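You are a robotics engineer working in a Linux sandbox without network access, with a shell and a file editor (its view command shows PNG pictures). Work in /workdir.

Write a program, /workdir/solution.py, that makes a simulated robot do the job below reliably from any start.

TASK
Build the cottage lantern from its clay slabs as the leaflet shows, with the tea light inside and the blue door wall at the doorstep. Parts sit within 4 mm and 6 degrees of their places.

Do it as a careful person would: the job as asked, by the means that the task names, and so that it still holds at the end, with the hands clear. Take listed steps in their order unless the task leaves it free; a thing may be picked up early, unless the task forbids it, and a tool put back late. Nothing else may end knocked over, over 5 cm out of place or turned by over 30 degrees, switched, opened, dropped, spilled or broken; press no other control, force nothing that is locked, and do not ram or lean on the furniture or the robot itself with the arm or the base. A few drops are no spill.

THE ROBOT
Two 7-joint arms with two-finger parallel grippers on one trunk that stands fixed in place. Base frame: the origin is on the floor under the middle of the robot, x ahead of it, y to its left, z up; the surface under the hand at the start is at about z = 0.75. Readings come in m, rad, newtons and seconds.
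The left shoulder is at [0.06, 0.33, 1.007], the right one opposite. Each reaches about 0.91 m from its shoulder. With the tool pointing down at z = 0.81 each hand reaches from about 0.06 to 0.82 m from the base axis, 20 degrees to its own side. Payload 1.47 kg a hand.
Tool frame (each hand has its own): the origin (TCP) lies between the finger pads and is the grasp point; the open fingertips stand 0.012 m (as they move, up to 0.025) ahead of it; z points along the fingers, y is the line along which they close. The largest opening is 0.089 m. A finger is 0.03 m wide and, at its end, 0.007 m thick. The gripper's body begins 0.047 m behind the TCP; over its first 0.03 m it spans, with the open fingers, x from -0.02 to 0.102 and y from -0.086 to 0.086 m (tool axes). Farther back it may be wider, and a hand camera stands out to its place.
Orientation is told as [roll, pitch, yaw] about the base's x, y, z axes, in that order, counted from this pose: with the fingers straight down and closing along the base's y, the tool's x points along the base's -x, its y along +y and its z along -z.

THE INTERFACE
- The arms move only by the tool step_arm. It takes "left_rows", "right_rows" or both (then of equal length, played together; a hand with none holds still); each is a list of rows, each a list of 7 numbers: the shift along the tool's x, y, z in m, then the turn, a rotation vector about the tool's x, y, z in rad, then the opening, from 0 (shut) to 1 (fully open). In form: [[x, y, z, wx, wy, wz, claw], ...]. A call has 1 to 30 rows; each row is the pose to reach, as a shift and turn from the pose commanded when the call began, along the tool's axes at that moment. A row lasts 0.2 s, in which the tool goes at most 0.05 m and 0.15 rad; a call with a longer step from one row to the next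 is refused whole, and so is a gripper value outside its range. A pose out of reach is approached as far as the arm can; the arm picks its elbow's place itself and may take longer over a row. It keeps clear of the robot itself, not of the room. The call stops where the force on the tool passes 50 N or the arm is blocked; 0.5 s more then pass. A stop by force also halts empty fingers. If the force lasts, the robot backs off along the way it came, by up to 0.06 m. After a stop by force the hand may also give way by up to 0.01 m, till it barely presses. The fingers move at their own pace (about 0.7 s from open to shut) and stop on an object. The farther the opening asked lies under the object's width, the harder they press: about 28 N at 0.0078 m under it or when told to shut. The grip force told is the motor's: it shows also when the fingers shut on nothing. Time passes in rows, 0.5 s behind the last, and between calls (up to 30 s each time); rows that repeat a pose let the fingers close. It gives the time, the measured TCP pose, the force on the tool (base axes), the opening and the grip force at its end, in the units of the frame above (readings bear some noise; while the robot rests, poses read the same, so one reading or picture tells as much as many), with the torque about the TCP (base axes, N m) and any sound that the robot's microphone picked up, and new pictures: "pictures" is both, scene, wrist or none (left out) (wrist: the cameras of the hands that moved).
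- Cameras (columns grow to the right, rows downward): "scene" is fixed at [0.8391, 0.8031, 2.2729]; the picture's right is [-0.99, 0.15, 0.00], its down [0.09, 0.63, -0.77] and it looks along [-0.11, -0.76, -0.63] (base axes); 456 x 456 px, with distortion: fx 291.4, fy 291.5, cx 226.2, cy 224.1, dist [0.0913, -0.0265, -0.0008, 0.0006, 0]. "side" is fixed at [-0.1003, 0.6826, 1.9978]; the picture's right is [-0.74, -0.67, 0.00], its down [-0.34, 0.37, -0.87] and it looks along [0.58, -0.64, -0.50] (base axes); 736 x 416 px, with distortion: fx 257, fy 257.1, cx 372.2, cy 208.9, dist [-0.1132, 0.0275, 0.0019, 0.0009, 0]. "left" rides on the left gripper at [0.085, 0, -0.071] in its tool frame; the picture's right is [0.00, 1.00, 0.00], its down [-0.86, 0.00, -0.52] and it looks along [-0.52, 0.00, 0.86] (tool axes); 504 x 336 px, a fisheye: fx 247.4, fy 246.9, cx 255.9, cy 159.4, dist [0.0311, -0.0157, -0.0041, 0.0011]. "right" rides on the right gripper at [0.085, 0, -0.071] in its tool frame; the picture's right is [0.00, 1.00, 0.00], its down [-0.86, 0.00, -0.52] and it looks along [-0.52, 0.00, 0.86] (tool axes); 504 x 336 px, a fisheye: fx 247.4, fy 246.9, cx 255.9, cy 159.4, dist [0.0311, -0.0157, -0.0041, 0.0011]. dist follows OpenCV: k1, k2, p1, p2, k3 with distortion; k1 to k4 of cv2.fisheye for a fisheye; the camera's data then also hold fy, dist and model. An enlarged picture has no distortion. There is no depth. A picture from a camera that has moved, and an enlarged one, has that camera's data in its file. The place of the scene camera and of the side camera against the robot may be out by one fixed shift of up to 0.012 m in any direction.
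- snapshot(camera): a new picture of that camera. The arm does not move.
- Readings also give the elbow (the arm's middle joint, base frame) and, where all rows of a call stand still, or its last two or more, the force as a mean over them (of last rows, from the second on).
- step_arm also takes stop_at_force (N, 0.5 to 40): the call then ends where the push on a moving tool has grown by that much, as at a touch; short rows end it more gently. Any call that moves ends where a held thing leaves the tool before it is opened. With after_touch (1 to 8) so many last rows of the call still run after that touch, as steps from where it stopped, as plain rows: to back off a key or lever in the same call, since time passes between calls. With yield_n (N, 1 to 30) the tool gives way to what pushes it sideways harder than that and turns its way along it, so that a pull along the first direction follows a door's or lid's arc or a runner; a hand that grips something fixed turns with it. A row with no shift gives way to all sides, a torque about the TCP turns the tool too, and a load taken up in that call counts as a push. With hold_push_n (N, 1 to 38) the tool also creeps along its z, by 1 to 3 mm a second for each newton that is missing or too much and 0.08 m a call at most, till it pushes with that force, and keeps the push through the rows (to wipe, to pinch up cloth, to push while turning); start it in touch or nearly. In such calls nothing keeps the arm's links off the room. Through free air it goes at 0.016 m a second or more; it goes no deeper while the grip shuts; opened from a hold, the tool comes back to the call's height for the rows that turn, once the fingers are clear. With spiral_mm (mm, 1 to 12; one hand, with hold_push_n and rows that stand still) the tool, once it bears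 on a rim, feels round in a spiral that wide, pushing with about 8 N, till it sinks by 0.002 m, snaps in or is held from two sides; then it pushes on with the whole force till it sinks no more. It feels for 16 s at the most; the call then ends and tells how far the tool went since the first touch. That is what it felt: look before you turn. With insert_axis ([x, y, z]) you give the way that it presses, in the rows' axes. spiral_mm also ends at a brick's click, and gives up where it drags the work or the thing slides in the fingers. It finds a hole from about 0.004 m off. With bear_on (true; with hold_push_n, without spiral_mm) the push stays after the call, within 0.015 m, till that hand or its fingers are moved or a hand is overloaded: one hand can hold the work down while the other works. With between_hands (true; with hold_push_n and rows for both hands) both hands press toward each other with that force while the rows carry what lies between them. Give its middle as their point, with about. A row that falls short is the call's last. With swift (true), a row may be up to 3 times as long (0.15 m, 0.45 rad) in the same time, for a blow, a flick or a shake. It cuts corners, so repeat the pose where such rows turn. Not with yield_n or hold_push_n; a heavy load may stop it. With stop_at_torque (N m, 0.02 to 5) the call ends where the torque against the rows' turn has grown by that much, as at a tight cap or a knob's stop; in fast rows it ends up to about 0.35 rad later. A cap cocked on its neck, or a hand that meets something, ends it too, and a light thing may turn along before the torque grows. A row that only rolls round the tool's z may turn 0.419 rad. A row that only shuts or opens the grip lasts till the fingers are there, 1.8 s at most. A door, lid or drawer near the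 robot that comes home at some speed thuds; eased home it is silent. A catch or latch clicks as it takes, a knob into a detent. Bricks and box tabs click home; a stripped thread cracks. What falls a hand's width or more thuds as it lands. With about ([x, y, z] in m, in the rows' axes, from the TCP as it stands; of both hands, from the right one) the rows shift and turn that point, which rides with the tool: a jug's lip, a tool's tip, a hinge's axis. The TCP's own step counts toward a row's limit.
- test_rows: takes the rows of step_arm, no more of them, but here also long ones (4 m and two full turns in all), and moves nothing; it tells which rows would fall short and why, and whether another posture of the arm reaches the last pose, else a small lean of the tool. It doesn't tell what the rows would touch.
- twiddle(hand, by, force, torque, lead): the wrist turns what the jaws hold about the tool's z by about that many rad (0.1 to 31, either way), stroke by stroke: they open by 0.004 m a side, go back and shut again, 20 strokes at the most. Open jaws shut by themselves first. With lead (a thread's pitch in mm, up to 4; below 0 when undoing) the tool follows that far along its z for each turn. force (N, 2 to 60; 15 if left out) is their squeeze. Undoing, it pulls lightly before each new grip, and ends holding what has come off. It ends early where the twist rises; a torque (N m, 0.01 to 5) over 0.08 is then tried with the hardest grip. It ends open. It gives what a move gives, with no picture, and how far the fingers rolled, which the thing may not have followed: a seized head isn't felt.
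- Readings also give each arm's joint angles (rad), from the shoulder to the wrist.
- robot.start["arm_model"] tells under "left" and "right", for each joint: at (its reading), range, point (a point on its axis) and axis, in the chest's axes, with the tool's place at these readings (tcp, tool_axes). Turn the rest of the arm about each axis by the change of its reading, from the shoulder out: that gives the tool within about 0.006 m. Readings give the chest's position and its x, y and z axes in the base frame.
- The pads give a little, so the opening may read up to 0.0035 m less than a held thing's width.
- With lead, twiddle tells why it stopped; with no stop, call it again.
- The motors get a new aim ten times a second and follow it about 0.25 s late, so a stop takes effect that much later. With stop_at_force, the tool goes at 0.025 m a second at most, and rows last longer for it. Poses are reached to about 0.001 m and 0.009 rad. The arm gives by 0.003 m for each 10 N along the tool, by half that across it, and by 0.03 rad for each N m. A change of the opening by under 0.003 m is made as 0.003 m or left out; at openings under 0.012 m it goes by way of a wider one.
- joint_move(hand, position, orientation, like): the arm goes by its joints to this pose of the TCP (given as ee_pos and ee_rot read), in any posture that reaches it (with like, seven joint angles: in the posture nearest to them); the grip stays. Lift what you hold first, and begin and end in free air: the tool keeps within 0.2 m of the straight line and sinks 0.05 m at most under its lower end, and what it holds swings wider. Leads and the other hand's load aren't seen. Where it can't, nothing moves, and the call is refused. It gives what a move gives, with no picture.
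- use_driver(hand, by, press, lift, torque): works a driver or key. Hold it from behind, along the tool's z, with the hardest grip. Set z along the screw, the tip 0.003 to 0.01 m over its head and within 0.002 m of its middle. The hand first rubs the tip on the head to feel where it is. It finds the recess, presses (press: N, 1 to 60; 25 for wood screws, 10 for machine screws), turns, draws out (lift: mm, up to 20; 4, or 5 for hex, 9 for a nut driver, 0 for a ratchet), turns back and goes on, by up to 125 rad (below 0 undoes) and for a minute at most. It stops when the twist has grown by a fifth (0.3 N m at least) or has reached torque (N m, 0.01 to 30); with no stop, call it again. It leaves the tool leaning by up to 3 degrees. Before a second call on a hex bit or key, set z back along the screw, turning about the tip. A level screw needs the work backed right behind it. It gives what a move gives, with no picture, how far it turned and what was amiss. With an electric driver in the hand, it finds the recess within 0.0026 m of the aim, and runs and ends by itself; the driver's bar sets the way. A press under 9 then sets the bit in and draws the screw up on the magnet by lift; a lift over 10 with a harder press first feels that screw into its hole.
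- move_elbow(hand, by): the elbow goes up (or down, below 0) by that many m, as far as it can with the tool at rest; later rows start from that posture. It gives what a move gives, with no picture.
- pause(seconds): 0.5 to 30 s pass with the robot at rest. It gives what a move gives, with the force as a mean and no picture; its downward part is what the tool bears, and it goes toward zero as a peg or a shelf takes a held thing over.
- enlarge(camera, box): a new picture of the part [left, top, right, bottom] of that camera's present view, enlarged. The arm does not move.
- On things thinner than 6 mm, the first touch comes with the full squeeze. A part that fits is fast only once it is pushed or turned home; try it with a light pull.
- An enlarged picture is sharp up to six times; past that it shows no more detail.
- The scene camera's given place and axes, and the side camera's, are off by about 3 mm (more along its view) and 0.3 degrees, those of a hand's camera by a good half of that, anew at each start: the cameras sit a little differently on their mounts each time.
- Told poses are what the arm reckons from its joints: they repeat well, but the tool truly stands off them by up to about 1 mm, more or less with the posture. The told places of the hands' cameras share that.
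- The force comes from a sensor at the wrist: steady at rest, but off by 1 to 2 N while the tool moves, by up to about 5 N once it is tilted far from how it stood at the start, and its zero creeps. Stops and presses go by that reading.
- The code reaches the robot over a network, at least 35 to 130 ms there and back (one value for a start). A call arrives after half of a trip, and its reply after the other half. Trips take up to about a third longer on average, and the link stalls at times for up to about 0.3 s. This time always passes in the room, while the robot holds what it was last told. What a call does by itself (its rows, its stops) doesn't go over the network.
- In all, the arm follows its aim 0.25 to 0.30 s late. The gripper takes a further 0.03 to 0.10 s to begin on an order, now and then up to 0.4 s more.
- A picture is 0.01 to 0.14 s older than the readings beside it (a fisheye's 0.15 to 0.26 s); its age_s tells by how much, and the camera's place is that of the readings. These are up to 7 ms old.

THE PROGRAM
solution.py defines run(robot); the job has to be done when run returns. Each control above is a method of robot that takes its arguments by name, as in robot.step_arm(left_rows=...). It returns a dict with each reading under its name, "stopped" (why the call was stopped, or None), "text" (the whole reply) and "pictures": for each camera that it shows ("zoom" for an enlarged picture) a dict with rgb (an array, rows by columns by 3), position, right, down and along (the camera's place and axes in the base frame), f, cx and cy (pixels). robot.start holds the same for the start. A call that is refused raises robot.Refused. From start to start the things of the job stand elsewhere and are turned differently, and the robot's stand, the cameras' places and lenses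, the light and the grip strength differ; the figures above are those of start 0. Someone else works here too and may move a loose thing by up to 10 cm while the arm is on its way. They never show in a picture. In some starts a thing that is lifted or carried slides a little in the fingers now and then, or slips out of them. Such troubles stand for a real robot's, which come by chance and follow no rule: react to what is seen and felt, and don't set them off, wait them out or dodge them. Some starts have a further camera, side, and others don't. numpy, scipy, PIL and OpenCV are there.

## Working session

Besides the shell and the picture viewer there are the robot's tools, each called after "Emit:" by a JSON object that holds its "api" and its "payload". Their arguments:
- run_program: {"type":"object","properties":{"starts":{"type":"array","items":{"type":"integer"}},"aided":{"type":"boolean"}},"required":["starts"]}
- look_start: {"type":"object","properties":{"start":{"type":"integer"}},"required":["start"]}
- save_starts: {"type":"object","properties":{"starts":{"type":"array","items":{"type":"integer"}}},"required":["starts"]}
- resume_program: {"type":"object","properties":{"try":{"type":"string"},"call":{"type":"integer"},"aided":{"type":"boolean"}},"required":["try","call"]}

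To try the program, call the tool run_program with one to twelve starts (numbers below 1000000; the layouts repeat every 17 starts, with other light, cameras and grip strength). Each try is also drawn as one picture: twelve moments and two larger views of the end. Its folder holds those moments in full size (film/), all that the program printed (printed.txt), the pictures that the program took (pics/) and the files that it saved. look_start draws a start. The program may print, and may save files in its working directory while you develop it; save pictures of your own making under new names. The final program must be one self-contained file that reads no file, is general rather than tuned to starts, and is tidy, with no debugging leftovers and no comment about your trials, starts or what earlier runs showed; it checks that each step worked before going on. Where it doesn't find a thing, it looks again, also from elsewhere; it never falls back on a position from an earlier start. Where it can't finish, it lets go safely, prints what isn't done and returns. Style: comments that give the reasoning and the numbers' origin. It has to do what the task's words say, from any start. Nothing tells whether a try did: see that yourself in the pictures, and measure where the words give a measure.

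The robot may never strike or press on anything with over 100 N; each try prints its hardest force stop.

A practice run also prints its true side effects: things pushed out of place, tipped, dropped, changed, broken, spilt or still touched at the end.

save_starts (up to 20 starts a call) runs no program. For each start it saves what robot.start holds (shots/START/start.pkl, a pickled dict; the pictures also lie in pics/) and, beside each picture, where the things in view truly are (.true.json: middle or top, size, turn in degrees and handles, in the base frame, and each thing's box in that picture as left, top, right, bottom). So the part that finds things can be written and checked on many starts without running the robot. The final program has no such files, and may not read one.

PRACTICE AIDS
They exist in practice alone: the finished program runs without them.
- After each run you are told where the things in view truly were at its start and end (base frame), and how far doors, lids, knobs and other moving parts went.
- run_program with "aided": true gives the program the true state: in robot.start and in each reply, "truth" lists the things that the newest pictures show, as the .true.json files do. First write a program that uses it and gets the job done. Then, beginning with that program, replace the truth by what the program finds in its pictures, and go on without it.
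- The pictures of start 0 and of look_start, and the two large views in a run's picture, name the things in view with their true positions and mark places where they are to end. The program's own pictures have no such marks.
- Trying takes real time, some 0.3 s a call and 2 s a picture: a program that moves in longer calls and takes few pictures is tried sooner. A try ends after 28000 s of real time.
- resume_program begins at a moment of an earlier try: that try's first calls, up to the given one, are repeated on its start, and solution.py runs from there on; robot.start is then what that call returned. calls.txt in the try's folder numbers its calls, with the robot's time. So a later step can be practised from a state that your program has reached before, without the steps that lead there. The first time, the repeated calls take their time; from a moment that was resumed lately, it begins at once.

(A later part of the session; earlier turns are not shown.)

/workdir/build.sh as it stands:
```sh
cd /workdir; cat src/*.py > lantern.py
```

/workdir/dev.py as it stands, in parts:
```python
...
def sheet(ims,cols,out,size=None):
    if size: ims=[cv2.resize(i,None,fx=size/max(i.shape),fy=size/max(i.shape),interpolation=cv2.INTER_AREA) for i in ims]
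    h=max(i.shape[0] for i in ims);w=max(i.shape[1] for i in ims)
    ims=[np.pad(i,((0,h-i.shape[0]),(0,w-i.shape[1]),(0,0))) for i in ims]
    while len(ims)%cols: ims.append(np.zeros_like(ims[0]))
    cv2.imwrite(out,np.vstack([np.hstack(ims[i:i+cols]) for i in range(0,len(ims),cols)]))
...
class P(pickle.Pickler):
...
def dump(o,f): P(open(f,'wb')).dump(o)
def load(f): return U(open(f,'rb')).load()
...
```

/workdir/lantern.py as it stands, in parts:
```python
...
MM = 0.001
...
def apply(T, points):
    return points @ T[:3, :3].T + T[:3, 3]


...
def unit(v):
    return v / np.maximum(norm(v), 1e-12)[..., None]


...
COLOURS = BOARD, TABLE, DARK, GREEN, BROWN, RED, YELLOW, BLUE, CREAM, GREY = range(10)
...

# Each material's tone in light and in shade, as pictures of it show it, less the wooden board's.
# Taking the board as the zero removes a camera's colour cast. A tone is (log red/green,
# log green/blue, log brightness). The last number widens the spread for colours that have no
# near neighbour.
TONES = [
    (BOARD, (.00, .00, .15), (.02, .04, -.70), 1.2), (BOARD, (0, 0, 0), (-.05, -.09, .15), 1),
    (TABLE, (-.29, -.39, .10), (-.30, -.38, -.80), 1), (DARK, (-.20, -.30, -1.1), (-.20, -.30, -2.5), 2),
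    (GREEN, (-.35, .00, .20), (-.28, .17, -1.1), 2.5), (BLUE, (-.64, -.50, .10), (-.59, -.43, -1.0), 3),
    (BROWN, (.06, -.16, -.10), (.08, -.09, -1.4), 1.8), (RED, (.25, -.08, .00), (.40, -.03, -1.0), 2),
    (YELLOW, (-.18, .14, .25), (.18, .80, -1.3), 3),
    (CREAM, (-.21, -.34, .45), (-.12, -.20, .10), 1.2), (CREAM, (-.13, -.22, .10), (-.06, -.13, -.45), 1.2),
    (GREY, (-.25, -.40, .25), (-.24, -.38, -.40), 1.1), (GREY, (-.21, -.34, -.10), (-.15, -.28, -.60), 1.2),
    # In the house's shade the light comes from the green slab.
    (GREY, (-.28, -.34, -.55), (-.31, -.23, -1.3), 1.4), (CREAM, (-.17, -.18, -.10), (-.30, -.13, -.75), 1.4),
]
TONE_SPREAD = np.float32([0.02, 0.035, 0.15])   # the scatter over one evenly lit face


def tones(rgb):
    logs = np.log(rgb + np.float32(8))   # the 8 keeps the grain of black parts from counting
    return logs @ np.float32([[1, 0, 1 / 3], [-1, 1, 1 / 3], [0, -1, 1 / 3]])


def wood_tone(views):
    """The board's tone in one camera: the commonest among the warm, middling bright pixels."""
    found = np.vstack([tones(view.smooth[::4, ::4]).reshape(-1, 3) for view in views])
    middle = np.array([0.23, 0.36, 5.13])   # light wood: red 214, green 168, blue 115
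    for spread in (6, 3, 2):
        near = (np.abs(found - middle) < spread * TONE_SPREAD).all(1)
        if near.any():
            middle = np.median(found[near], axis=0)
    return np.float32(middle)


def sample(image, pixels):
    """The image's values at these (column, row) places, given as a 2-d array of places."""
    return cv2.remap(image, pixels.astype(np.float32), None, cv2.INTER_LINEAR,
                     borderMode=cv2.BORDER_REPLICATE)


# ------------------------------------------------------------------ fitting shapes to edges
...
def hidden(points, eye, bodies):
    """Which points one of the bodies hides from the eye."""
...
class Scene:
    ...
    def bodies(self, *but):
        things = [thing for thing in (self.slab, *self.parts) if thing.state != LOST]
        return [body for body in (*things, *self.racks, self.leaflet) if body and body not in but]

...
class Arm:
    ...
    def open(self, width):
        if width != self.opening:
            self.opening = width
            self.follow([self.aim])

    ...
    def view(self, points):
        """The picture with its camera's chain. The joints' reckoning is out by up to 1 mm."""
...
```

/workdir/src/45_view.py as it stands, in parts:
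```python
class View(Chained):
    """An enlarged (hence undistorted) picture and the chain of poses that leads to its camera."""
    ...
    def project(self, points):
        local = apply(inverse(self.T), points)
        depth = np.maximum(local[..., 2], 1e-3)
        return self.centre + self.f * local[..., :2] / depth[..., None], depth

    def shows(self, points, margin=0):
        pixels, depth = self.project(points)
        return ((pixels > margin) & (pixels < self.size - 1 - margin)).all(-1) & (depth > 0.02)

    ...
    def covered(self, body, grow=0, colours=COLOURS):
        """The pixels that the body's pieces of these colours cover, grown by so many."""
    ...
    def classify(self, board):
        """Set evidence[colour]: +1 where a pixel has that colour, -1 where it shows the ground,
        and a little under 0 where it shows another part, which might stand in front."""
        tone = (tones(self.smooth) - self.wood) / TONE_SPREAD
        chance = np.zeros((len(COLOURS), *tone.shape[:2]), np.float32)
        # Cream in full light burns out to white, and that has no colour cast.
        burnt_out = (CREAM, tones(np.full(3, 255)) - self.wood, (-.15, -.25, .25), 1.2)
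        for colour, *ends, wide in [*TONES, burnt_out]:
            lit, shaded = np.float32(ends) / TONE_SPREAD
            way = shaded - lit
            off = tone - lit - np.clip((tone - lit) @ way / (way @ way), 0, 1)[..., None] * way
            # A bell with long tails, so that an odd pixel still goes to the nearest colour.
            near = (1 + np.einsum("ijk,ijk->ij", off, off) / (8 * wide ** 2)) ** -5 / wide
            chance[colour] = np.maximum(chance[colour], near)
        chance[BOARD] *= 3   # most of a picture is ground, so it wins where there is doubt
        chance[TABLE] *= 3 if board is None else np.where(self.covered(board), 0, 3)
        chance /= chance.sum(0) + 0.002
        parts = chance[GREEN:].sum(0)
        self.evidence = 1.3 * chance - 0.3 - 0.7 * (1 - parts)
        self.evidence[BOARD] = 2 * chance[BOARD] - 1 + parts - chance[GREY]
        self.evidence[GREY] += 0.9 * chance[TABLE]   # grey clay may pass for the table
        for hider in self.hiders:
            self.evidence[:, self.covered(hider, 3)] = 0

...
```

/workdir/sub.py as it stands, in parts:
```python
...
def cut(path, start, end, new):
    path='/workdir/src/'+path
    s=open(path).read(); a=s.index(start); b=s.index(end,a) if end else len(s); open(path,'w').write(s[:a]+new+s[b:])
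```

```bash
cd /workdir; cp lantern.py v/before_clip.py; cp -r src v/src_before_clip; grep -n "wood\|TONE" src/*.py wrap.py | grep -v "^src/30_views\|^src/45_view"; sed -n 1,30p src/10_geometry.py; sed -n 1,60p src/20_shapes.py; cat wrap.py
```

```text
src/60_arm.py:109:        self.wood = None
src/60_arm.py:240:                    hand_bodies(self.T, self.width), self.wood)
src/80_job.py:112:        return self.scene.read(view) if arm.wood is not None else view
src/80_job.py:120:        first = arm.wood is None
src/80_job.py:138:            arm.wood = wood_tone(views)
src/80_job.py:140:                view.wood = arm.wood
"""Builds the cottage lantern as its leaflet shows, with both arms and their hand cameras.

1. Each thing is modelled as a few convex pieces. A survey from both hands finds the things
   by their colours, and then fits the models' edges to the pictures.
2. For each place, in the leaflet's order, a planner chooses a part, an arm and a hold. A part
   that lies badly is first set down in a better way, or passed to the other hand.
3. The parts' joints have about 0.6 mm of play a side, less than arm and camera are out by. So
   the house and the held part are fitted to one and the same picture, in which those errors
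   cancel. The part is then lowered till it touches, let go, and looked at in its seat.
4. A failed check (a part that has been moved, has slipped or doesn't go in) raises Trouble,
   upon which the bench is surveyed anew and the work goes on from what is seen.

Lengths are in metres, except for the things' sizes and the fits' slack, which are in mm.
"""
import copy
import itertools
from collections import namedtuple
from functools import cached_property, lru_cache, reduce

import cv2
import numpy as np
from scipy.spatial import ConvexHull
from scipy.spatial.transform import Rotation

MM = 0.001
DEG = np.pi / 180
X, Y, Z = np.eye(3)


# ------------------------------------------------------------------ poses (4 x 4, metres)


# ------------------------------------------------------------------ shapes

COLOURS = BOARD, TABLE, DARK, GREEN, BROWN, RED, YELLOW, BLUE, CREAM, GREY = range(10)


class Shape:
    """A union of convex pieces, each given as (corners in mm, colour, edge radius in mm);
    a radius of -1 marks a piece that hides and obstructs, but is not looked for.

    It keeps the pieces' planes (to tell what hides what), samples of the surface (for colour
    and clearance) and samples of the edges (to fit pictures). rims are the round holes' edges,
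    as (radius, height, facing up or down), which convex pieces cannot give.
    """

    def __init__(self, pieces, rims=(), spacing=2.0):
        hulls = [ConvexHull(np.array(corners, float) * MM) for corners, _, _ in pieces]
        planes = [np.unique(hull.equations.round(6) + 0.0, axis=0) for hull in hulls]
        self.planes = np.vstack(planes)
        self.first_plane = np.cumsum([0] + [len(p) for p in planes[:-1]])
        self.pieces = [(hull.points[hull.vertices], colour) for hull, (_, colour, _) in zip(hulls, pieces)]
        self.corners = np.vstack([corners for corners, _ in self.pieces])
        self.hull = self.corners[ConvexHull(self.corners).vertices]
        self.middle = (self.corners.min(0) + self.corners.max(0)) / 2
        self.radius = norm(self.corners - self.middle).max()
        self.bounds = np.transpose([self.corners.min(0), self.corners.max(0)])
        self.colour = pieces[0][1]
        self._sample_edges(hulls, pieces, rims, 0.75 * spacing * MM)
        self._sample_faces(hulls, pieces, spacing * MM)

    def contains(self, points):
        outside = points @ self.planes[:, :3].T + self.planes[:, 3]
        return (np.maximum.reduceat(outside, self.first_plane, axis=1) < 1e-6).any(1)

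    def hides(self, points, eye):
        """Which points have a piece between them and the eye (all in the shape's axes)."""
        at_point = points @ self.planes[:, :3].T + self.planes[:, 3]
        at_eye = self.planes[:, :3] @ eye + self.planes[:, 3]
        crossing = at_point / (at_point - at_eye + 1e-12)
        enter = np.maximum.reduceat(np.where(at_point > 0, np.where(at_eye > 0, 2, crossing), 0),
                                    self.first_plane, axis=1)
        leave = np.minimum.reduceat(np.where(at_eye > 0, crossing, 1), self.first_plane, axis=1)
        eye_outside = np.maximum.reduceat(at_eye, self.first_plane) > 0
        return ((enter < leave) & eye_outside).any(1)

    def _sample_faces(self, hulls, pieces, spacing):
        """Points from a low-discrepancy sequence: the first so many are evenly spread, too."""
        triangles = np.vstack([hull.points[hull.simplices] for hull in hulls])
        normals = np.vstack([hull.equations[:, :3] for hull in hulls])
        colours, radii = np.repeat([piece[1:] for piece in pieces], [len(h.simplices) for h in hulls], axis=0).T
        a, b, c = triangles.transpose(1, 0, 2)
        areas = norm(np.cross(b - a, c - a)) / 2
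        count = np.arange(1, areas.sum() / spacing ** 2)
        along, across = np.outer([0.7548776662, 0.5698402910], count) % 1   # Roberts' R2 sequence
        owner = np.searchsorted(np.cumsum(areas), along * areas.sum())
        out = np.sqrt((np.cumsum(areas)[owner] - along * areas.sum()) / areas[owner])
        points = a[owner] + out[:, None] * ((b - a)[owner] + across[:, None] * (c - b)[owner])
        keep = ~self.contains(points + 0.1 * MM * normals[owner])
        self.cloud = np.vstack([self.corners, points[keep][:keep.sum() // 4], self.edges[::3]])
"""dev wrapper: logs, dumps and overlays around lantern.py (a frozen copy is imported by solution.py)"""
import traceback
from dev import *
import lantern as L
LOG=None;ROB=None;N=[0]
def log(*a): print(f"[{ROB.n}]",*a,file=LOG,flush=True)
class Proxy:
    IS_ROBOT=True
    def __init__(s,r): s.r=r;s.start=r.start;s.Refused=r.Refused;s.n=0;s.truth={};s.last=[];s.calls=open('mycalls.txt','w');s.t=0
    def __getattr__(s,name):
        f=getattr(s.r,name)
        def g(**k):
            s.n+=1
            try: r=f(**k)
            except s.Refused as e: log('REFUSED',name,str(e)[:200]);raise
            s.t=r.get('time',s.t)
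            side=k.get('hand') or k.get('camera') or ('left' if 'left_rows' in k else 'right')
            if name!='test_rows' and side in('left','right') and side+'_ee_pos' in r:
                rows=k.get(side+'_rows')
                print(s.n,f"{s.t:.1f}",name,side[0],(len(rows),(np.array(rows[-1][:3])*1000).round(1).tolist(),round(rows[-1][6]*88.8)) if rows else '',
                      (np.array(r[side+'_ee_pos'])*1000).round(1),'F',np.array(r[side+'_force']),'w',round(r[side+'_width']*1000,1),(r.get('stopped') or '')[:70],file=s.calls,flush=True)
            if r.get('stopped') and 'stop_at_force' not in k: log('STOP',name,r['stopped'][:200])
            snd=[l for l in r.get('text','').split('\n') if 'sound' in l.lower() or 'heard' in l.lower()]
            if snd: log('SOUND',snd)
            if r.get('truth'): s.last=r['truth'];s.seen+=r['truth']
            return r
        return g
def patch(cls,name):
    def deco(f):
        old=getattr(cls,name);setattr(cls,name,lambda *a,**k:f(old,*a,**k))
    return deco
def terr(part):
    d=[np.array(x['centre'])-apply(part.T,part.shape.middle) for x in ROB.last if NAMES.get(x['name'],x['name'])==part.kind]
    return (min(d,key=norm)*1000).round(1) if d else ''
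def jpg(view,bodies,name):
    tr=[Trace(b,view,[*bodies,*view.hiders],MM) for b in bodies]
    cv2.imwrite(f'{ROB.n:03d}{name}.jpg',overlay(view,[t for t in tr if len(t.points)],gamma=.8,label=f'{ROB.n}{name}'))
@patch(Scene,'take_stock')
def _(old,sc,views):
    dump((sc,views),f'{ROB.n:03d}stock.pkl');old(sc,views)
    log('stock',report(sc,ROB.seen) if ROB.seen else [short(p.kind) for p in sc.parts if p.state==LOST]);ROB.seen=[]
    dump(sc,f'{ROB.n:03d}scene.pkl');draw(views,sc.bodies()+[sc.board],f'{ROB.n:03d}stock.jpg')
@patch(Scene,'refit')
def _(old,sc,thing,T,views,*a,**k):
    if len(views)>1: return old(sc,thing,T,views,*a,**k)
    if thing.state!=PLACED: dump((sc,thing,views),f'{ROB.n:03d}refit.pkl')
    b=old(sc,thing,T,views,*a,**k);b.kind=thing.kind;d=difference(thing.kind,T,b.T)
    log(f"  {'check' if thing.state==PLACED else 'refit'} s{b.support:.2f} c{b.colour:.2f} moved {d[0]*1000:.1f} {d[1]/DEG:.1f}d",terr(b))
    if thing.state!=PLACED: jpg(views[0],[b],'r')
    return b
@patch(Scene,'follow_slide')
def _(old,sc,part,view):
    dump((sc,view,part),f'{ROB.n:03d}line.pkl');g=part.chain[2].T.copy();r=old(sc,part,view);H=part.chain[2].T@inverse(g)
    if norm(H[:3,3])>1e-5: log('  SLID',short(part.kind),(H[:3,3]*1000).round(1),(rotvec(H)/DEG)[1].round(1))
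    return r
@patch(Scene,'line_up')
def _(old,sc,view,held=None,*a,**k):
    H=lambda B:(sum(b.support*b.seen for b in B)+.05)/(sum(b.seen for b in B)+.05)
    held or dump((sc,view,held),f'{ROB.n:03d}line.pkl');s0=sc.site.T.copy()
    try: r=old(sc,view,held,*a,**k)
    except Trouble: log('  HOUSE',H([sc.slab,*sc.placed()]));jpg(view,[sc.slab,*sc.placed()],'l');raise
    s=f"  line h{H([sc.slab,*sc.placed()]):.2f} {norm((sc.site.T-s0)[:3,3])*1000:.1f} {rotvec(inverse(s0)@sc.site.T)[2]/DEG:.1f}d s{sc.slab.support:.2f}/{sc.slab.seen*1000:.0f}"
    if held:
        m=held.chain[1].moved();s+=f" held {m[0]*1000:.1f} {m[2]*1000:.1f} {m[4]/DEG:.1f}d s{held.support:.2f}"
    else: s+=' '+' '.join(f"{short(p.kind)[:4]}:{p.support:.1f}/{norm(p.chain[1].moved()[:3])*1000:.1f}" for p in sc.placed() if p.seen>.03 and (p.support<.55 or norm(p.chain[1].moved()[:3])>.0015))
    log(s);jpg(view,[sc.slab,*sc.placed()]+[held]*(held is not None),'l');return r
@patch(Job,'lower')
def _(old,job,arm,seated,nudge,entry,*a,**k):
    n=ROB.n;r=old(job,arm,seated,nudge,entry,*a,**k);log('  lower',short(arm.held.kind),ROB.n-n,'nudge',(nudge[:2]*1000).round(1),'to',((arm.T-seated)[:3,3]*1000).round(1),'' if r else 'BLOCKED');return r
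old_next=L.next_leg
def next_leg(sc,arms,place):
    t=time.time();leg=old_next(sc,arms,place);part=leg.part
    if leg.action:
        T=(part.T if leg.action=='take' else leg.pose)@leg.hold
        log(f"{short(place.kind)} {leg.action}:{leg.arm.side[0]} c{leg.cost:.1f} t{np.arccos(min(1,-T[2,2]))/DEG:.0f} w{leg.width*1000:.0f} at {(T[:3,3]*1000).round()} {time.time()-t:.0f}s")
    elif not any(a.held and a.held.kind!=place.kind for a in arms): log(short(place.kind),'NO LEG');dump(sc,f'{ROB.n:03d}noleg.pkl')
    return leg
L.next_leg=next_leg
def say(*a):
    if isinstance(a[-1],Exception) and not isinstance(a[-1],Trouble): log('CRASH',''.join(traceback.format_exception(a[-1])))
    log('SAY',*a);print(f"[{ROB.n}]",*a)
L.print=say
def run(robot):
    global LOG,ROB
    LOG=open('log.txt','w');ROB=Proxy(robot);ROB.seen=[];t=time.time()
    try: L.run(ROB)
    except Exception: s=traceback.format_exc();log(s);print(s[-600:])
    print('calls',ROB.n,'sim',round(ROB.t),'real',round(time.time()-t))

@patch(Job,'check_seat')
def _(old,job,arm,part):
    place=part.place
    try: old(job,arm,part)
    finally: log(f"  check {short(part.kind)} s{part.support:.2f}/{part.seen*1000:.0f} {part.state}",terr(part))

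@patch(Arm,'calibrate')
def _(old,arm):
    old(arm);log('mount',arm.side,((arm.mount-MOUNT)[:3,3]*1000).round(1))

# practice-only fault injection
FAULT=float(open('/workdir/fault.txt').read());DONE=set();RNG=None
@patch(Job,'take')
def _(old,job,leg):
    global RNG
    loose=leg.part.state==LOOSE;old(job,leg);arm,part=leg.arm,leg.part
    if RNG is None: RNG=np.random.default_rng(int(abs(ROB.start['left_ee_pos'][0])*1e4)+int(FAULT*1000))
    if loose and arm.held is part and part.kind not in DONE:
        DONE.add(part.kind)
        if RNG.random()<FAULT:
            a=RNG.uniform(15,45);T=pose(place=arm.aim[:3,3]+.01*Z)@turn(level(RNG.uniform(0,6.28))*a*DEG)@pose(arm.aim[:3,:3])
            arm.go(T,stop_at_force=5);arm.open(min(FULL_WIDTH,arm.pinch+.04));arm.held=None;part.set(LOST,part.T)
            raise Trouble(f'DROP {short(part.kind)}')

# practice-only: force the early release of walls, and pretend that the slab was moved
FORCE=open('/workdir/force.txt').read().split()
@patch(Planner,'stop')
def _(old,pl,poses,*a,**k):
    if 'short' in FORCE and k.get('care')==2: k['extra']=k['extra'].max()-k['extra']
    return old(pl,poses,*a,**k)
MOVED=set()
@patch(Job,'set_down')
def _(old,job,leg,place):
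    n=len(job.scene.placed())
    if 'slab' in FORCE and place and n in (0,7,14) and n not in MOVED:
        MOVED.add(n);sc=job.scene;log('PRETEND slab moved')
        sc.lay(sc.slab,shift([-.02,.05*(-1)**n,0])@sc.site.T@turn(Z*12*DEG))
        P=Planner(sc,job.arms,leg.part,place);new=P.direct(np.inf)
        if new.action: leg=new
        else: raise Trouble('pretended')
    return old(job,leg,place)
```

Emit:
{"api": "save_starts", "payload": {"starts": [60,61,62,63,64,65,66,67,68,69,70,71,72,73,74,75,76,77,78,79]}}

```text
shots/60: start.pkl, pics/000_scene.true.json, pics/000_right.true.json, pics/000_left.true.json, pics/000_side.true.json
shots/61: start.pkl, pics/000_scene.true.json, pics/000_right.true.json, pics/000_left.true.json, pics/000_side.true.json
shots/62: start.pkl, pics/000_scene.true.json, pics/000_right.true.json, pics/000_left.true.json, pics/000_side.true.json
shots/63: start.pkl, pics/000_scene.true.json, pics/000_right.true.json, pics/000_left.true.json, pics/000_side.true.json
shots/64: start.pkl, pics/000_scene.true.json, pics/000_right.true.json, pics/000_left.true.json, pics/000_side.true.json
shots/65: start.pkl, pics/000_scene.true.json, pics/000_right.true.json, pics/000_left.true.json, pics/000_side.true.json
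shots/66: start.pkl, pics/000_scene.true.json, pics/000_right.true.json, pics/000_left.true.json, pics/000_side.true.json
shots/67: start.pkl, pics/000_scene.true.json, pics/000_right.true.json, pics/000_left.true.json, pics/000_side.true.json
shots/68: start.pkl, pics/000_scene.true.json, pics/000_right.true.json, pics/000_left.true.json, pics/000_side.true.json
shots/69: start.pkl, pics/000_scene.true.json, pics/000_right.true.json, pics/000_left.true.json, pics/000_side.true.json
shots/70: start.pkl, pics/000_scene.true.json, pics/000_right.true.json, pics/000_left.true.json, pics/000_side.true.json
shots/71: start.pkl, pics/000_scene.true.json, pics/000_right.true.json, pics/000_left.true.json, pics/000_side.true.json
shots/72: start.pkl, pics/000_scene.true.json, pics/000_right.true.json, pics/000_left.true.json, pics/000_side.true.json
shots/73: start.pkl, pics/000_scene.true.json, pics/000_right.true.json, pics/000_left.true.json, pics/000_side.true.json
shots/74: start.pkl, pics/000_scene.true.json, pics/000_right.true.json, pics/000_left.true.json, pics/000_side.true.json
shots/75: start.pkl, pics/000_scene.true.json, pics/000_right.true.json, pics/000_left.true.json, pics/000_side.true.json
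shots/76: start.pkl, pics/000_scene.true.json, pics/000_right.true.json, pics/000_left.true.json, pics/000_side.true.json
shots/77: start.pkl, pics/000_scene.true.json, pics/000_right.true.json, pics/000_left.true.json, pics/000_side.true.json
shots/78: start.pkl, pics/000_scene.true.json, pics/000_right.true.json, pics/000_left.true.json, pics/000_side.true.json
shots/79: start.pkl, pics/000_scene.true.json, pics/000_right.true.json, pics/000_left.true.json, pics/000_side.true.json
```

Emit:
{"api": "save_starts", "payload": {"starts": [80,81,82,83,84,85,86,87,88,89,90,91,92,93,94,95,96,97,98,21]}}

```text
shots/80: start.pkl, pics/000_scene.true.json, pics/000_right.true.json, pics/000_left.true.json, pics/000_side.true.json
shots/81: start.pkl, pics/000_scene.true.json, pics/000_right.true.json, pics/000_left.true.json, pics/000_side.true.json
shots/82: start.pkl, pics/000_scene.true.json, pics/000_right.true.json, pics/000_left.true.json, pics/000_side.true.json
shots/83: start.pkl, pics/000_scene.true.json, pics/000_right.true.json, pics/000_left.true.json, pics/000_side.true.json
shots/84: start.pkl, pics/000_scene.true.json, pics/000_right.true.json, pics/000_left.true.json, pics/000_side.true.json
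shots/85: start.pkl, pics/000_scene.true.json, pics/000_right.true.json, pics/000_left.true.json, pics/000_side.true.json
shots/86: start.pkl, pics/000_scene.true.json, pics/000_right.true.json, pics/000_left.true.json, pics/000_side.true.json
shots/87: start.pkl, pics/000_scene.true.json, pics/000_right.true.json, pics/000_left.true.json, pics/000_side.true.json
shots/88: start.pkl, pics/000_scene.true.json, pics/000_right.true.json, pics/000_left.true.json, pics/000_side.true.json
shots/89: start.pkl, pics/000_scene.true.json, pics/000_right.true.json, pics/000_left.true.json, pics/000_side.true.json
shots/90: start.pkl, pics/000_scene.true.json, pics/000_right.true.json, pics/000_left.true.json, pics/000_side.true.json
shots/91: start.pkl, pics/000_scene.true.json, pics/000_right.true.json, pics/000_left.true.json, pics/000_side.true.json
shots/92: start.pkl, pics/000_scene.true.json, pics/000_right.true.json, pics/000_left.true.json, pics/000_side.true.json
shots/93: start.pkl, pics/000_scene.true.json, pics/000_right.true.json, pics/000_left.true.json, pics/000_side.true.json
shots/94: start.pkl, pics/000_scene.true.json, pics/000_right.true.json, pics/000_left.true.json, pics/000_side.true.json
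shots/95: start.pkl, pics/000_scene.true.json, pics/000_right.true.json, pics/000_left.true.json, pics/000_side.true.json
shots/96: start.pkl, pics/000_scene.true.json, pics/000_right.true.json, pics/000_left.true.json, pics/000_side.true.json
shots/97: start.pkl, pics/000_scene.true.json, pics/000_right.true.json, pics/000_left.true.json, pics/000_side.true.json
shots/98: start.pkl, pics/000_scene.true.json, pics/000_right.true.json, pics/000_left.true.json, pics/000_side.true.json
shots/21: start.pkl, pics/000_scene.true.json, pics/000_right.true.json, pics/000_left.true.json, pics/000_side.true.json
```

```bash
cd /workdir; cat > t45.py <<'E'
"""brightest and darkest hand cameras over the saved starts (blue channel of the warm pixels)"""
from dev import *
rows=[]
for s in sorted(int(d) for d in os.listdir('shots') if d.isdigit()):
    st=pickle.load(open(f'shots/{s}/start.pkl','rb'))
    for side in ('right','left'):
        p=st['pictures'][side];rgb=cv2.GaussianBlur(p['rgb'].astype('f4'),(0,0),1);t=tones(rgb)
        m=(t[...,0]+t[...,1]>.28)&(t[...,1]>.2)&(t[...,2]>4.5)
        rows.append((s,side=='left',*np.median(rgb[m],0),(rgb[m][:,0]>251).mean(),m.mean()))
R=np.array(rows);print(len(R));o=np.argsort(R[:,4]+R[:,3])
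for i in [*o[:5],*o[-12:]]: print(int(R[i,0]),'rl'[int(R[i,1])],R[i,2:])
ims=[pickle.load(open(f'shots/{int(R[i,0])}/start.pkl','rb'))['pictures'][('right','left')[int(R[i,1])]]['rgb'][...,::-1] for i in [*o[:3],*o[-9:]]]
sheet(ims,4,'v/a.png',380)
E
python3 t45.py
```

```text
154
84 r [140.33 117.6   83.24   0.     0.21]
85 l [176.13 137.19  94.12   0.     0.17]
87 r [172.53 138.71  96.3    0.     0.21]
94 l [182.16 142.76  97.06   0.     0.26]
75 l [175.59 141.08  99.33   0.     0.21]
40 l [241.7  189.71 134.57   0.33   0.17]
13 r [240.93 191.3  134.09   0.3    0.23]
15 l [237.76 192.22 136.78   0.25   0.2 ]
1 r [227.17 191.96 140.99   0.03   0.18]
80 l [245.24 196.06 139.58   0.43   0.17]
97 r [251.51 202.09 135.88   0.51   0.24]
84 l [252.1  203.05 141.31   0.53   0.27]
87 l [227.44 198.93 148.59   0.     0.13]
82 r [252.82 213.92 147.69   0.59   0.24]
21 r [244.45 212.4  161.75   0.43   0.06]
65 l [253.37 215.66 158.99   0.61   0.15]
89 r [253.99 229.18 167.6    0.64   0.17]
```

View /workdir/v/a.png

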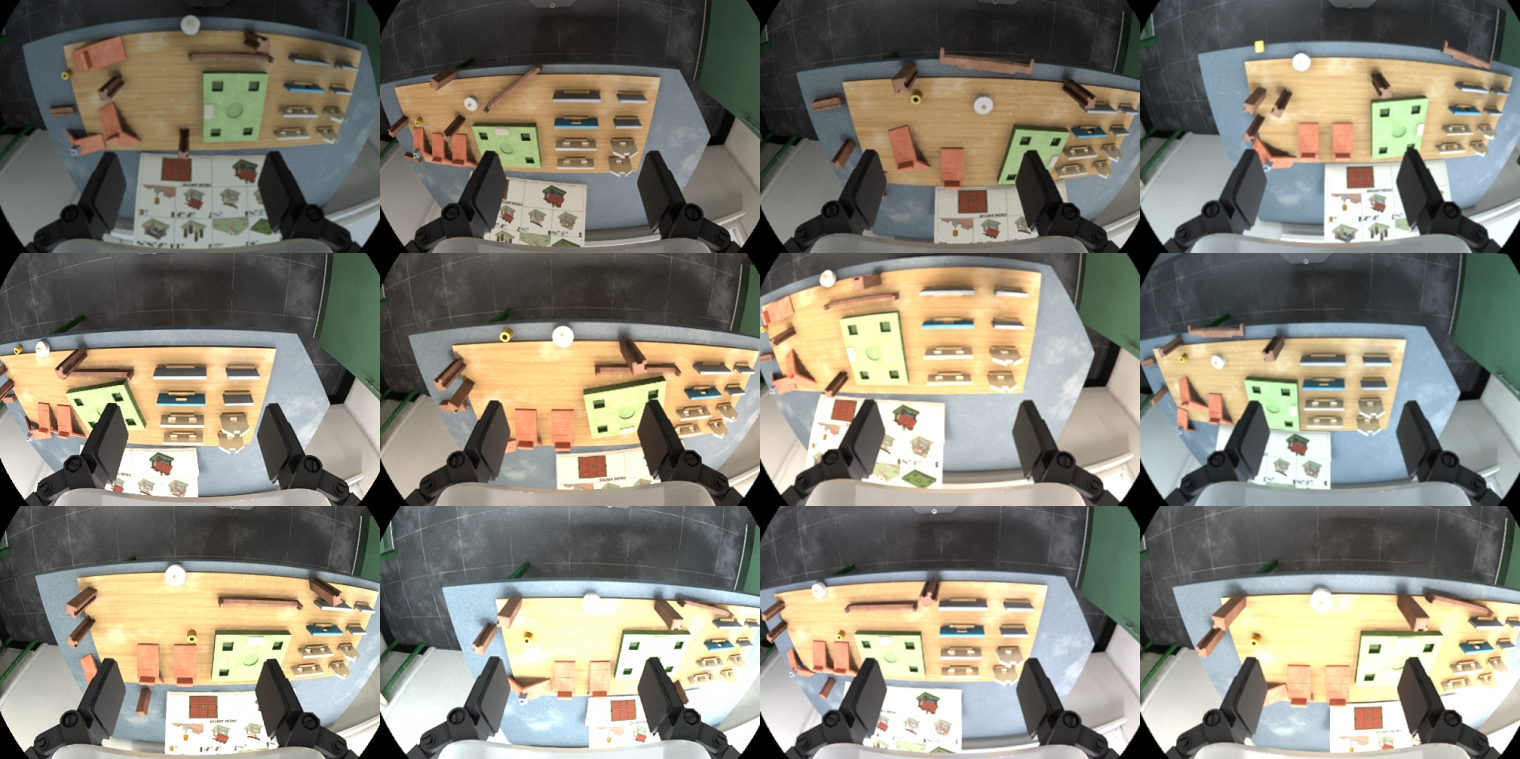

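```bash
cd /workdir; cat > t46.py <<'E'
"""labelled pixels of the replayed surveys -> v/lab.pkl : list of (run, cam, wood, rgb[N,3], label[N])"""
from dev import *
from multiprocessing import Pool
cv2.setNumThreads(1)
def one(f):
    r=f[5:-4];_,views=load(f'v/sv_{r}.pkl');sc=load(f);out=[]
    B=[b for b in sc.bodies() if b is not sc.leaflet and b not in sc.racks]
    for cam in (0,1):
        rgb=[];lab=[]
        for v in views[4*cam:4*cam+4]:
            eye=v.T[:3,3]
            for b in B:
                sh=b.shape;P=apply(b.T,sh.points[:500]);N=sh.normals[:500]@b.T[:3,:3].T;fc=(N*unit(eye-P)).sum(1)
                k=np.flatnonzero((fc>np.random.rand(len(fc)))&v.shows(P,3))
                k=k[~hidden(P[k]+.3*MM*N[k],eye,[*sc.bodies(),*v.hiders])]
                if not len(k): continue
                u=v.project(P[k])[0];inner=cv2.erode(v.covered(b).astype('u1'),np.ones((3,3)))[tuple(u.round().astype(int).T[::-1])]>0
                if inner.any(): rgb.append(sample(v.smooth,u[inner][None])[0]);lab.append(sh.colours[k][inner])
            free=np.ones(v.size[::-1],bool)
            for o in [*sc.bodies(),*v.hiders]: free&=~v.covered(o,4)
            b=cv2.erode(v.covered(sc.board).astype('u1'),np.ones((7,7)))>0
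            px=v.smooth[b&free][::23];rgb.append(px);lab.append(np.full(len(px),BOARD))
            t=v.covered(sc.board,14)&~v.covered(sc.board,4)&free
            px=v.smooth[t][::11];rgb.append(px);lab.append(np.full(len(px),TABLE))
        out.append((r,cam,views[4*cam].wood,np.vstack(rgb),np.concatenate(lab)))
    return out
if __name__=='__main__':
    with Pool(2) as p: R=sum(p.map(one,sorted(glob.glob('v/sc_0*.pkl'))),[])
    pickle.dump(R,open('v/lab.pkl','wb'))
E
OMP_NUM_THREADS=1 python3 t46.py; cat > t47.py <<'E'
from dev import *
R=pickle.load(open('v/lab.pkl','rb'));names='board table dark green brown red yellow blue cream grey'.split()
R=[r for r in R if r[2][2]<5.08];print(len(R))
T=np.vstack([tones(r[3])-r[2] for r in R]);L=np.concatenate([r[4] for r in R]);C=np.concatenate([r[3].max(1)>251 for r in R])
ims=[]
for c in COLOURS:
    if c==DARK: continue
    t=T[(L==c)&~C];print(names[c],len(t),'clipped %.2f'%C[L==c].mean(),'bright pct',np.percentile(T[L==c,2],[1,5,50,95,99.5]))
    pan=[]
    for ax in (0,1):
        H=np.histogram2d(-t[:,2],t[:,ax],bins=(230,170),range=((-.8,1.5),(-.8,.9)))[0];H=(255*(H/H.max())**.35).astype('u1');im=cv2.cvtColor(cv2.resize(H,None,fx=1.5,fy=1.5),cv2.COLOR_GRAY2BGR)
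        for cc,a,b,w in TONES:
            f=lambda p:(int((p[ax]+.8)*150),int((.8-p[2])*150));cv2.line(im,f(a),f(b),(0,0,255) if cc==c else (70,70,0),1)
        cv2.putText(im,names[c]+' '+('r/g','g/b')[ax],(3,14),0,.5,(0,255,255));pan.append(im)
    ims.append(np.hstack(pan))
sheet(ims,3,'v/a.png')
E
python3 t47.py
```

```text
57
board 441963 clipped 0.00 bright pct [-0.43 -0.22  0.01  0.15  0.23]
table 153649 clipped 0.00 bright pct [-1.34 -0.98 -0.18  0.02  0.09]
green 24170 clipped 0.00 bright pct [-1.16 -0.74  0.14  0.23  0.28]
brown 49061 clipped 0.00 bright pct [-1.52 -1.17 -0.46 -0.07  0.01]
red 46494 clipped 0.02 bright pct [-0.79 -0.49 -0.07  0.1   0.18]
yellow 13573 clipped 0.02 bright pct [-1.42 -1.05 -0.19  0.29  0.46]
blue 10540 clipped 0.00 bright pct [-0.99 -0.83 -0.14  0.19  0.23]
cream 43273 clipped 0.17 bright pct [-0.5  -0.33  0.33  0.56  0.6 ]
grey 29993 clipped 0.00 bright pct [-0.78 -0.55 -0.03  0.31  0.37]
```

View /workdir/v/a.png

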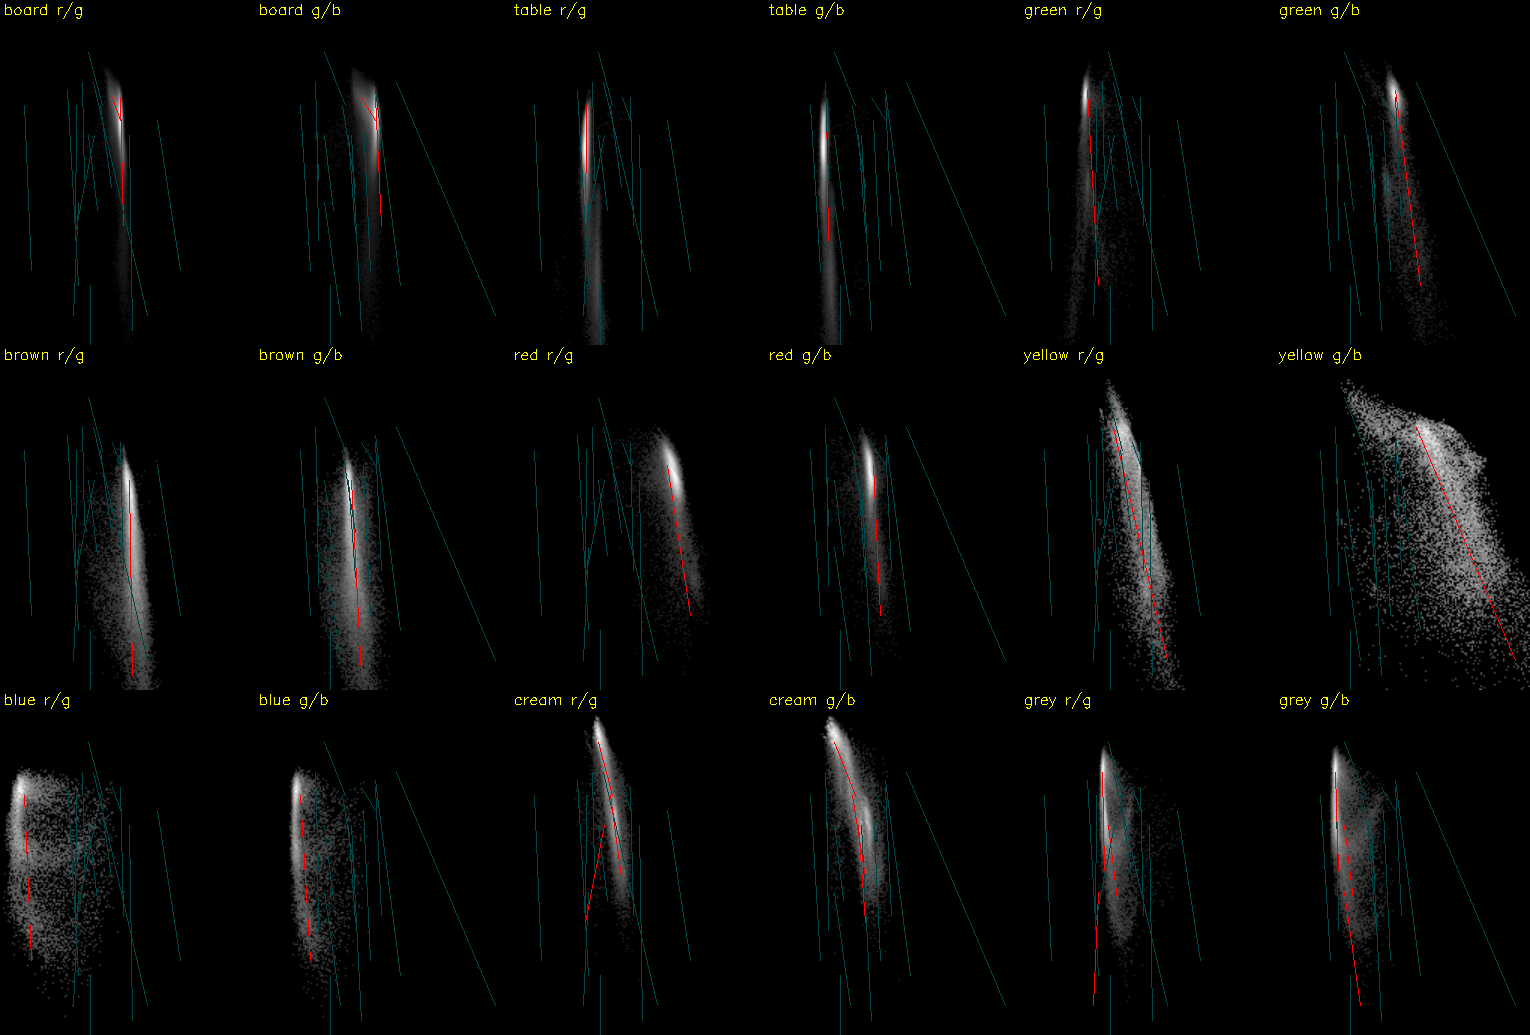

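```bash
cd /workdir; python3 - <<'E'
from sub import *
cut('src/30_views.py','# Each material\'s tone in light','def sample(','''# Each material's tone in light and in shade, as pictures of it show it, less the wooden board's.
# Taking the board as the zero removes a camera's colour cast. A tone is (log red/green,
# log green/blue, log brightness). The last number widens the spread for colours that have no
# near neighbour.
TONES = [
    (BOARD, (.00, .00, .20), (.02, .04, -.70), 1.2), (BOARD, (0, 0, 0), (-.06, -.11, .20), 1),
    (TABLE, (-.29, -.39, .10), (-.30, -.38, -.80), 1), (DARK, (-.20, -.30, -1.1), (-.20, -.30, -2.5), 2),
    (GREEN, (-.35, -.01, .28), (-.28, .17, -1.1), 2.5), (BLUE, (-.65, -.51, .20), (-.59, -.43, -1.0), 3),
    (BROWN, (.06, -.16, -.05), (.08, -.09, -1.4), 1.8), (RED, (.23, -.09, .15), (.40, -.03, -1.0), 2),
    (YELLOW, (-.18, .14, .25), (.18, .80, -1.3), 3),
    (CREAM, (-.23, -.38, .70), (-.12, -.20, .10), 1.2), (CREAM, (-.13, -.22, .10), (-.06, -.13, -.45), 1.2),
    (GREY, (-.25, -.40, .35), (-.24, -.38, -.40), 1.1), (GREY, (-.21, -.34, -.10), (-.15, -.28, -.60), 1.2),
    # In the house's shade the light comes from the green slab.
    (GREY, (-.28, -.34, -.55), (-.31, -.23, -1.3), 1.4), (CREAM, (-.17, -.18, -.10), (-.30, -.13, -.75), 1.4),
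]
TONE_SPREAD = np.float32([0.02, 0.035, 0.15])   # the scatter over one evenly lit face
TO_TONE = np.float32([[1, 0, 1 / 3], [-1, 1, 1 / 3], [0, -1, 1 / 3]])   # from the logs of red, green, blue
GRAIN = np.float32(8)   # added to each channel, it keeps the grain of black parts from counting


def tones(rgb):
    return np.log(rgb + GRAIN) @ TO_TONE


def excess(tone):
    """How far each channel of this tone lies over what a picture can hold (log)."""
    return tone @ np.linalg.inv(TO_TONE) - np.log(254 + GRAIN)


def burnt(tone):
    """The tone as a picture shows it: a channel that burns out changes the hue."""
    return tone - np.maximum(excess(tone), 0) @ TO_TONE


def shadings(wood):
    """The straight pieces of each material's way from light to shade, as a camera with this
    tone of wood shows it. The way bends wherever a channel stops burning out."""
    for colour, *ends, wide in TONES:
        lit, shaded = np.float32(ends) + wood
        bends = np.unique(np.clip([0, 1, *(excess(lit) / (excess(lit) - excess(shaded)))], 0, 1))
        nodes = np.float32(burnt(lit + np.outer(bends, shaded - lit)) / TONE_SPREAD)
        yield from ((colour, start, end - start, wide) for start, end in zip(nodes, nodes[1:]))


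def wood_tone(views):
    """The board's tone in one camera, as it would be if it didn't burn out: the one that makes
    the most pixels board or table. The table is darker, and still shows the cast then."""
    found = np.vstack([tones(view.smooth[::16, ::16]).reshape(-1, 3) for view in views])
    wood = np.array([0.23, 0.36, 5.13])   # light wood: red 214, green 168, blue 115
    steps = np.array(list(itertools.product(range(-3, 4), repeat=3))) * TONE_SPREAD
    for stride in (2, 0.7, 0.25):
        woods, score = wood + stride * steps, 0
        for ground in ((0, 0, 0), (-.29, -.39, -.15)):
            off = (found - burnt(woods + ground)[:, None]) / TONE_SPREAD
            score += np.exp(-0.5 * (off ** 2).sum(2) / max(stride, 1) ** 2).sum(1)
        wood = woods[score.argmax()]
    return np.float32(wood)


''')
cut('src/45_view.py','        tone = (tones(self.smooth) - self.wood)','            # A bell','''        tone = tones(self.smooth) / TONE_SPREAD
        chance = np.zeros((len(COLOURS), *tone.shape[:2]), np.float32)
        for colour, start, way, wide in shadings(self.wood):
            off = tone - start - np.clip((tone - start) @ way / (way @ way + 1e-6), 0, 1)[..., None] * way
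''')
E
sh build.sh; sed -n '/def classify/,/def drop_back/p' lantern.py; cat sub.py
cat > t48.py <<'E'
"""old against new classifier on the labelled pixels, at synthetic gains"""
from dev import *
import lantern as NEW
sys.path.insert(0,'v');import before_clip as OLD
R=pickle.load(open('v/lab.pkl','rb'));names='board table dark green brown red yellow blue cream grey'.split()
R=[r for r in R if r[0]!='022_start21'][::2]
V={r:load(f'v/sv_{r}.pkl')[1] for r in {x[0] for x in R}}
class Fake: pass
def ev(M,rgb,wood):
    v=M.View.__new__(M.View);v.smooth=rgb[None].astype('f4');v.wood=wood;v.hiders=[];v.classify(None);return v.evidence[:,0]
C=[BOARD,GREEN,BROWN,RED,YELLOW,BLUE,CREAM,GREY]
print(' '*14,' '.join(f'{names[c]:>6}' for c in C),'| false on board')
for target in (None,4.8,5.3,5.45,5.6):
    for M in (OLD,NEW):
        A=[];F=[];W=[]
        for r,cam,wood,rgb,lab in R:
            g=1 if target is None else np.exp(target-wood[2])
            if target==4.8 and wood[2]>5.1: continue
            vs=[]
            for v in V[r][4*cam:4*cam+4]: f=Fake();f.smooth=np.minimum(v.smooth*g,254.5).astype('f4');vs.append(f)
            w=M.wood_tone(vs);W.append(w-tones((np.exp(wood@np.linalg.inv(TO_TONE))-8)*g))
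            e=ev(M,np.minimum(rgb*g,254.5),w)
            A.append([e[c,lab==c].mean() if (lab==c).any() else np.nan for c in C]);F.append([(e[c,lab==BOARD]>.1).mean() for c in C[1:]])
        print(f'{str(target):5} {"new" if M is NEW else "old"} mean',' '.join(f'{x:6.2f}' for x in np.nanmean(A,0)),'|',np.mean(F,0),'wood err',np.abs(W).max(0))
        print('           min',' '.join(f'{x:6.2f}' for x in np.nanmin(A,0)))
E
OMP_NUM_THREADS=2 python3 t48.py
```

```text
    def classify(self, board):
        """Set evidence[colour]: +1 where a pixel has that colour, -1 where it shows the ground,
        and a little under 0 where it shows another part, which might stand in front."""
        tone = (tones(self.smooth) - self.wood) / TONE_SPREAD
        chance = np.zeros((len(COLOURS), *tone.shape[:2]), np.float32)
        # Cream in full light burns out to white, and that has no colour cast.
        burnt_out = (CREAM, tones(np.full(3, 255)) - self.wood, (-.15, -.25, .25), 1.2)
        for colour, *ends, wide in [*TONES, burnt_out]:
            lit, shaded = np.float32(ends) / TONE_SPREAD
            way = shaded - lit
            off = tone - lit - np.clip((tone - lit) @ way / (way @ way), 0, 1)[..., None] * way
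            # A bell with long tails, so that an odd pixel still goes to the nearest colour.
            near = (1 + np.einsum("ijk,ijk->ij", off, off) / (8 * wide ** 2)) ** -5 / wide
            chance[colour] = np.maximum(chance[colour], near)
        chance[BOARD] *= 3   # most of a picture is ground, so it wins where there is doubt
        chance[TABLE] *= 3 if board is None else np.where(self.covered(board), 0, 3)
        chance /= chance.sum(0) + 0.002
        parts = chance[GREEN:].sum(0)
        self.evidence = 1.3 * chance - 0.3 - 0.7 * (1 - parts)
        self.evidence[BOARD] = 2 * chance[BOARD] - 1 + parts - chance[GREY]
        self.evidence[GREY] += 0.9 * chance[TABLE]   # grey clay may pass for the table
        for hider in self.hiders:
            self.evidence[:, self.covered(hider, 3)] = 0

    def drop_background(self, height):
def sub(path, old, new, count=1):
    path='/workdir/src/'+path
    s=open(path).read(); assert old in s, (path, old); open(path,'w').write(s.replace(old,new,count))
def cut(path, start, end, new):
    path='/workdir/src/'+path
    s=open(path).read(); a=s.index(start); b=s.index(end,a) if end else len(s); open(path,'w').write(s[:a]+new+s[b:])
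                board  green  brown    red yellow   blue  cream   grey | false on boardTraceback (most recent call last):
  File "<stdin>", line 2, in <module>
  File "/workdir/sub.py", line 6, in cut
    s=open(path).read(); a=s.index(start); b=s.index(end,a) if end else len(s); open(path,'w').write(s[:a]+new+s[b:])
      ~~~~^^^^^^
FileNotFoundError: [Errno 2] No such file or directory: '/workdir/src/src/30_views.py'
Traceback (most recent call last):
  File "/workdir/t48.py", line 21, in <module>
    w=M.wood_tone(vs);W.append(w-tones((np.exp(wood@np.linalg.inv(TO_TONE))-8)*g))
                                                                  ^^^^^^^
NameError: name 'TO_TONE' is not defined
```

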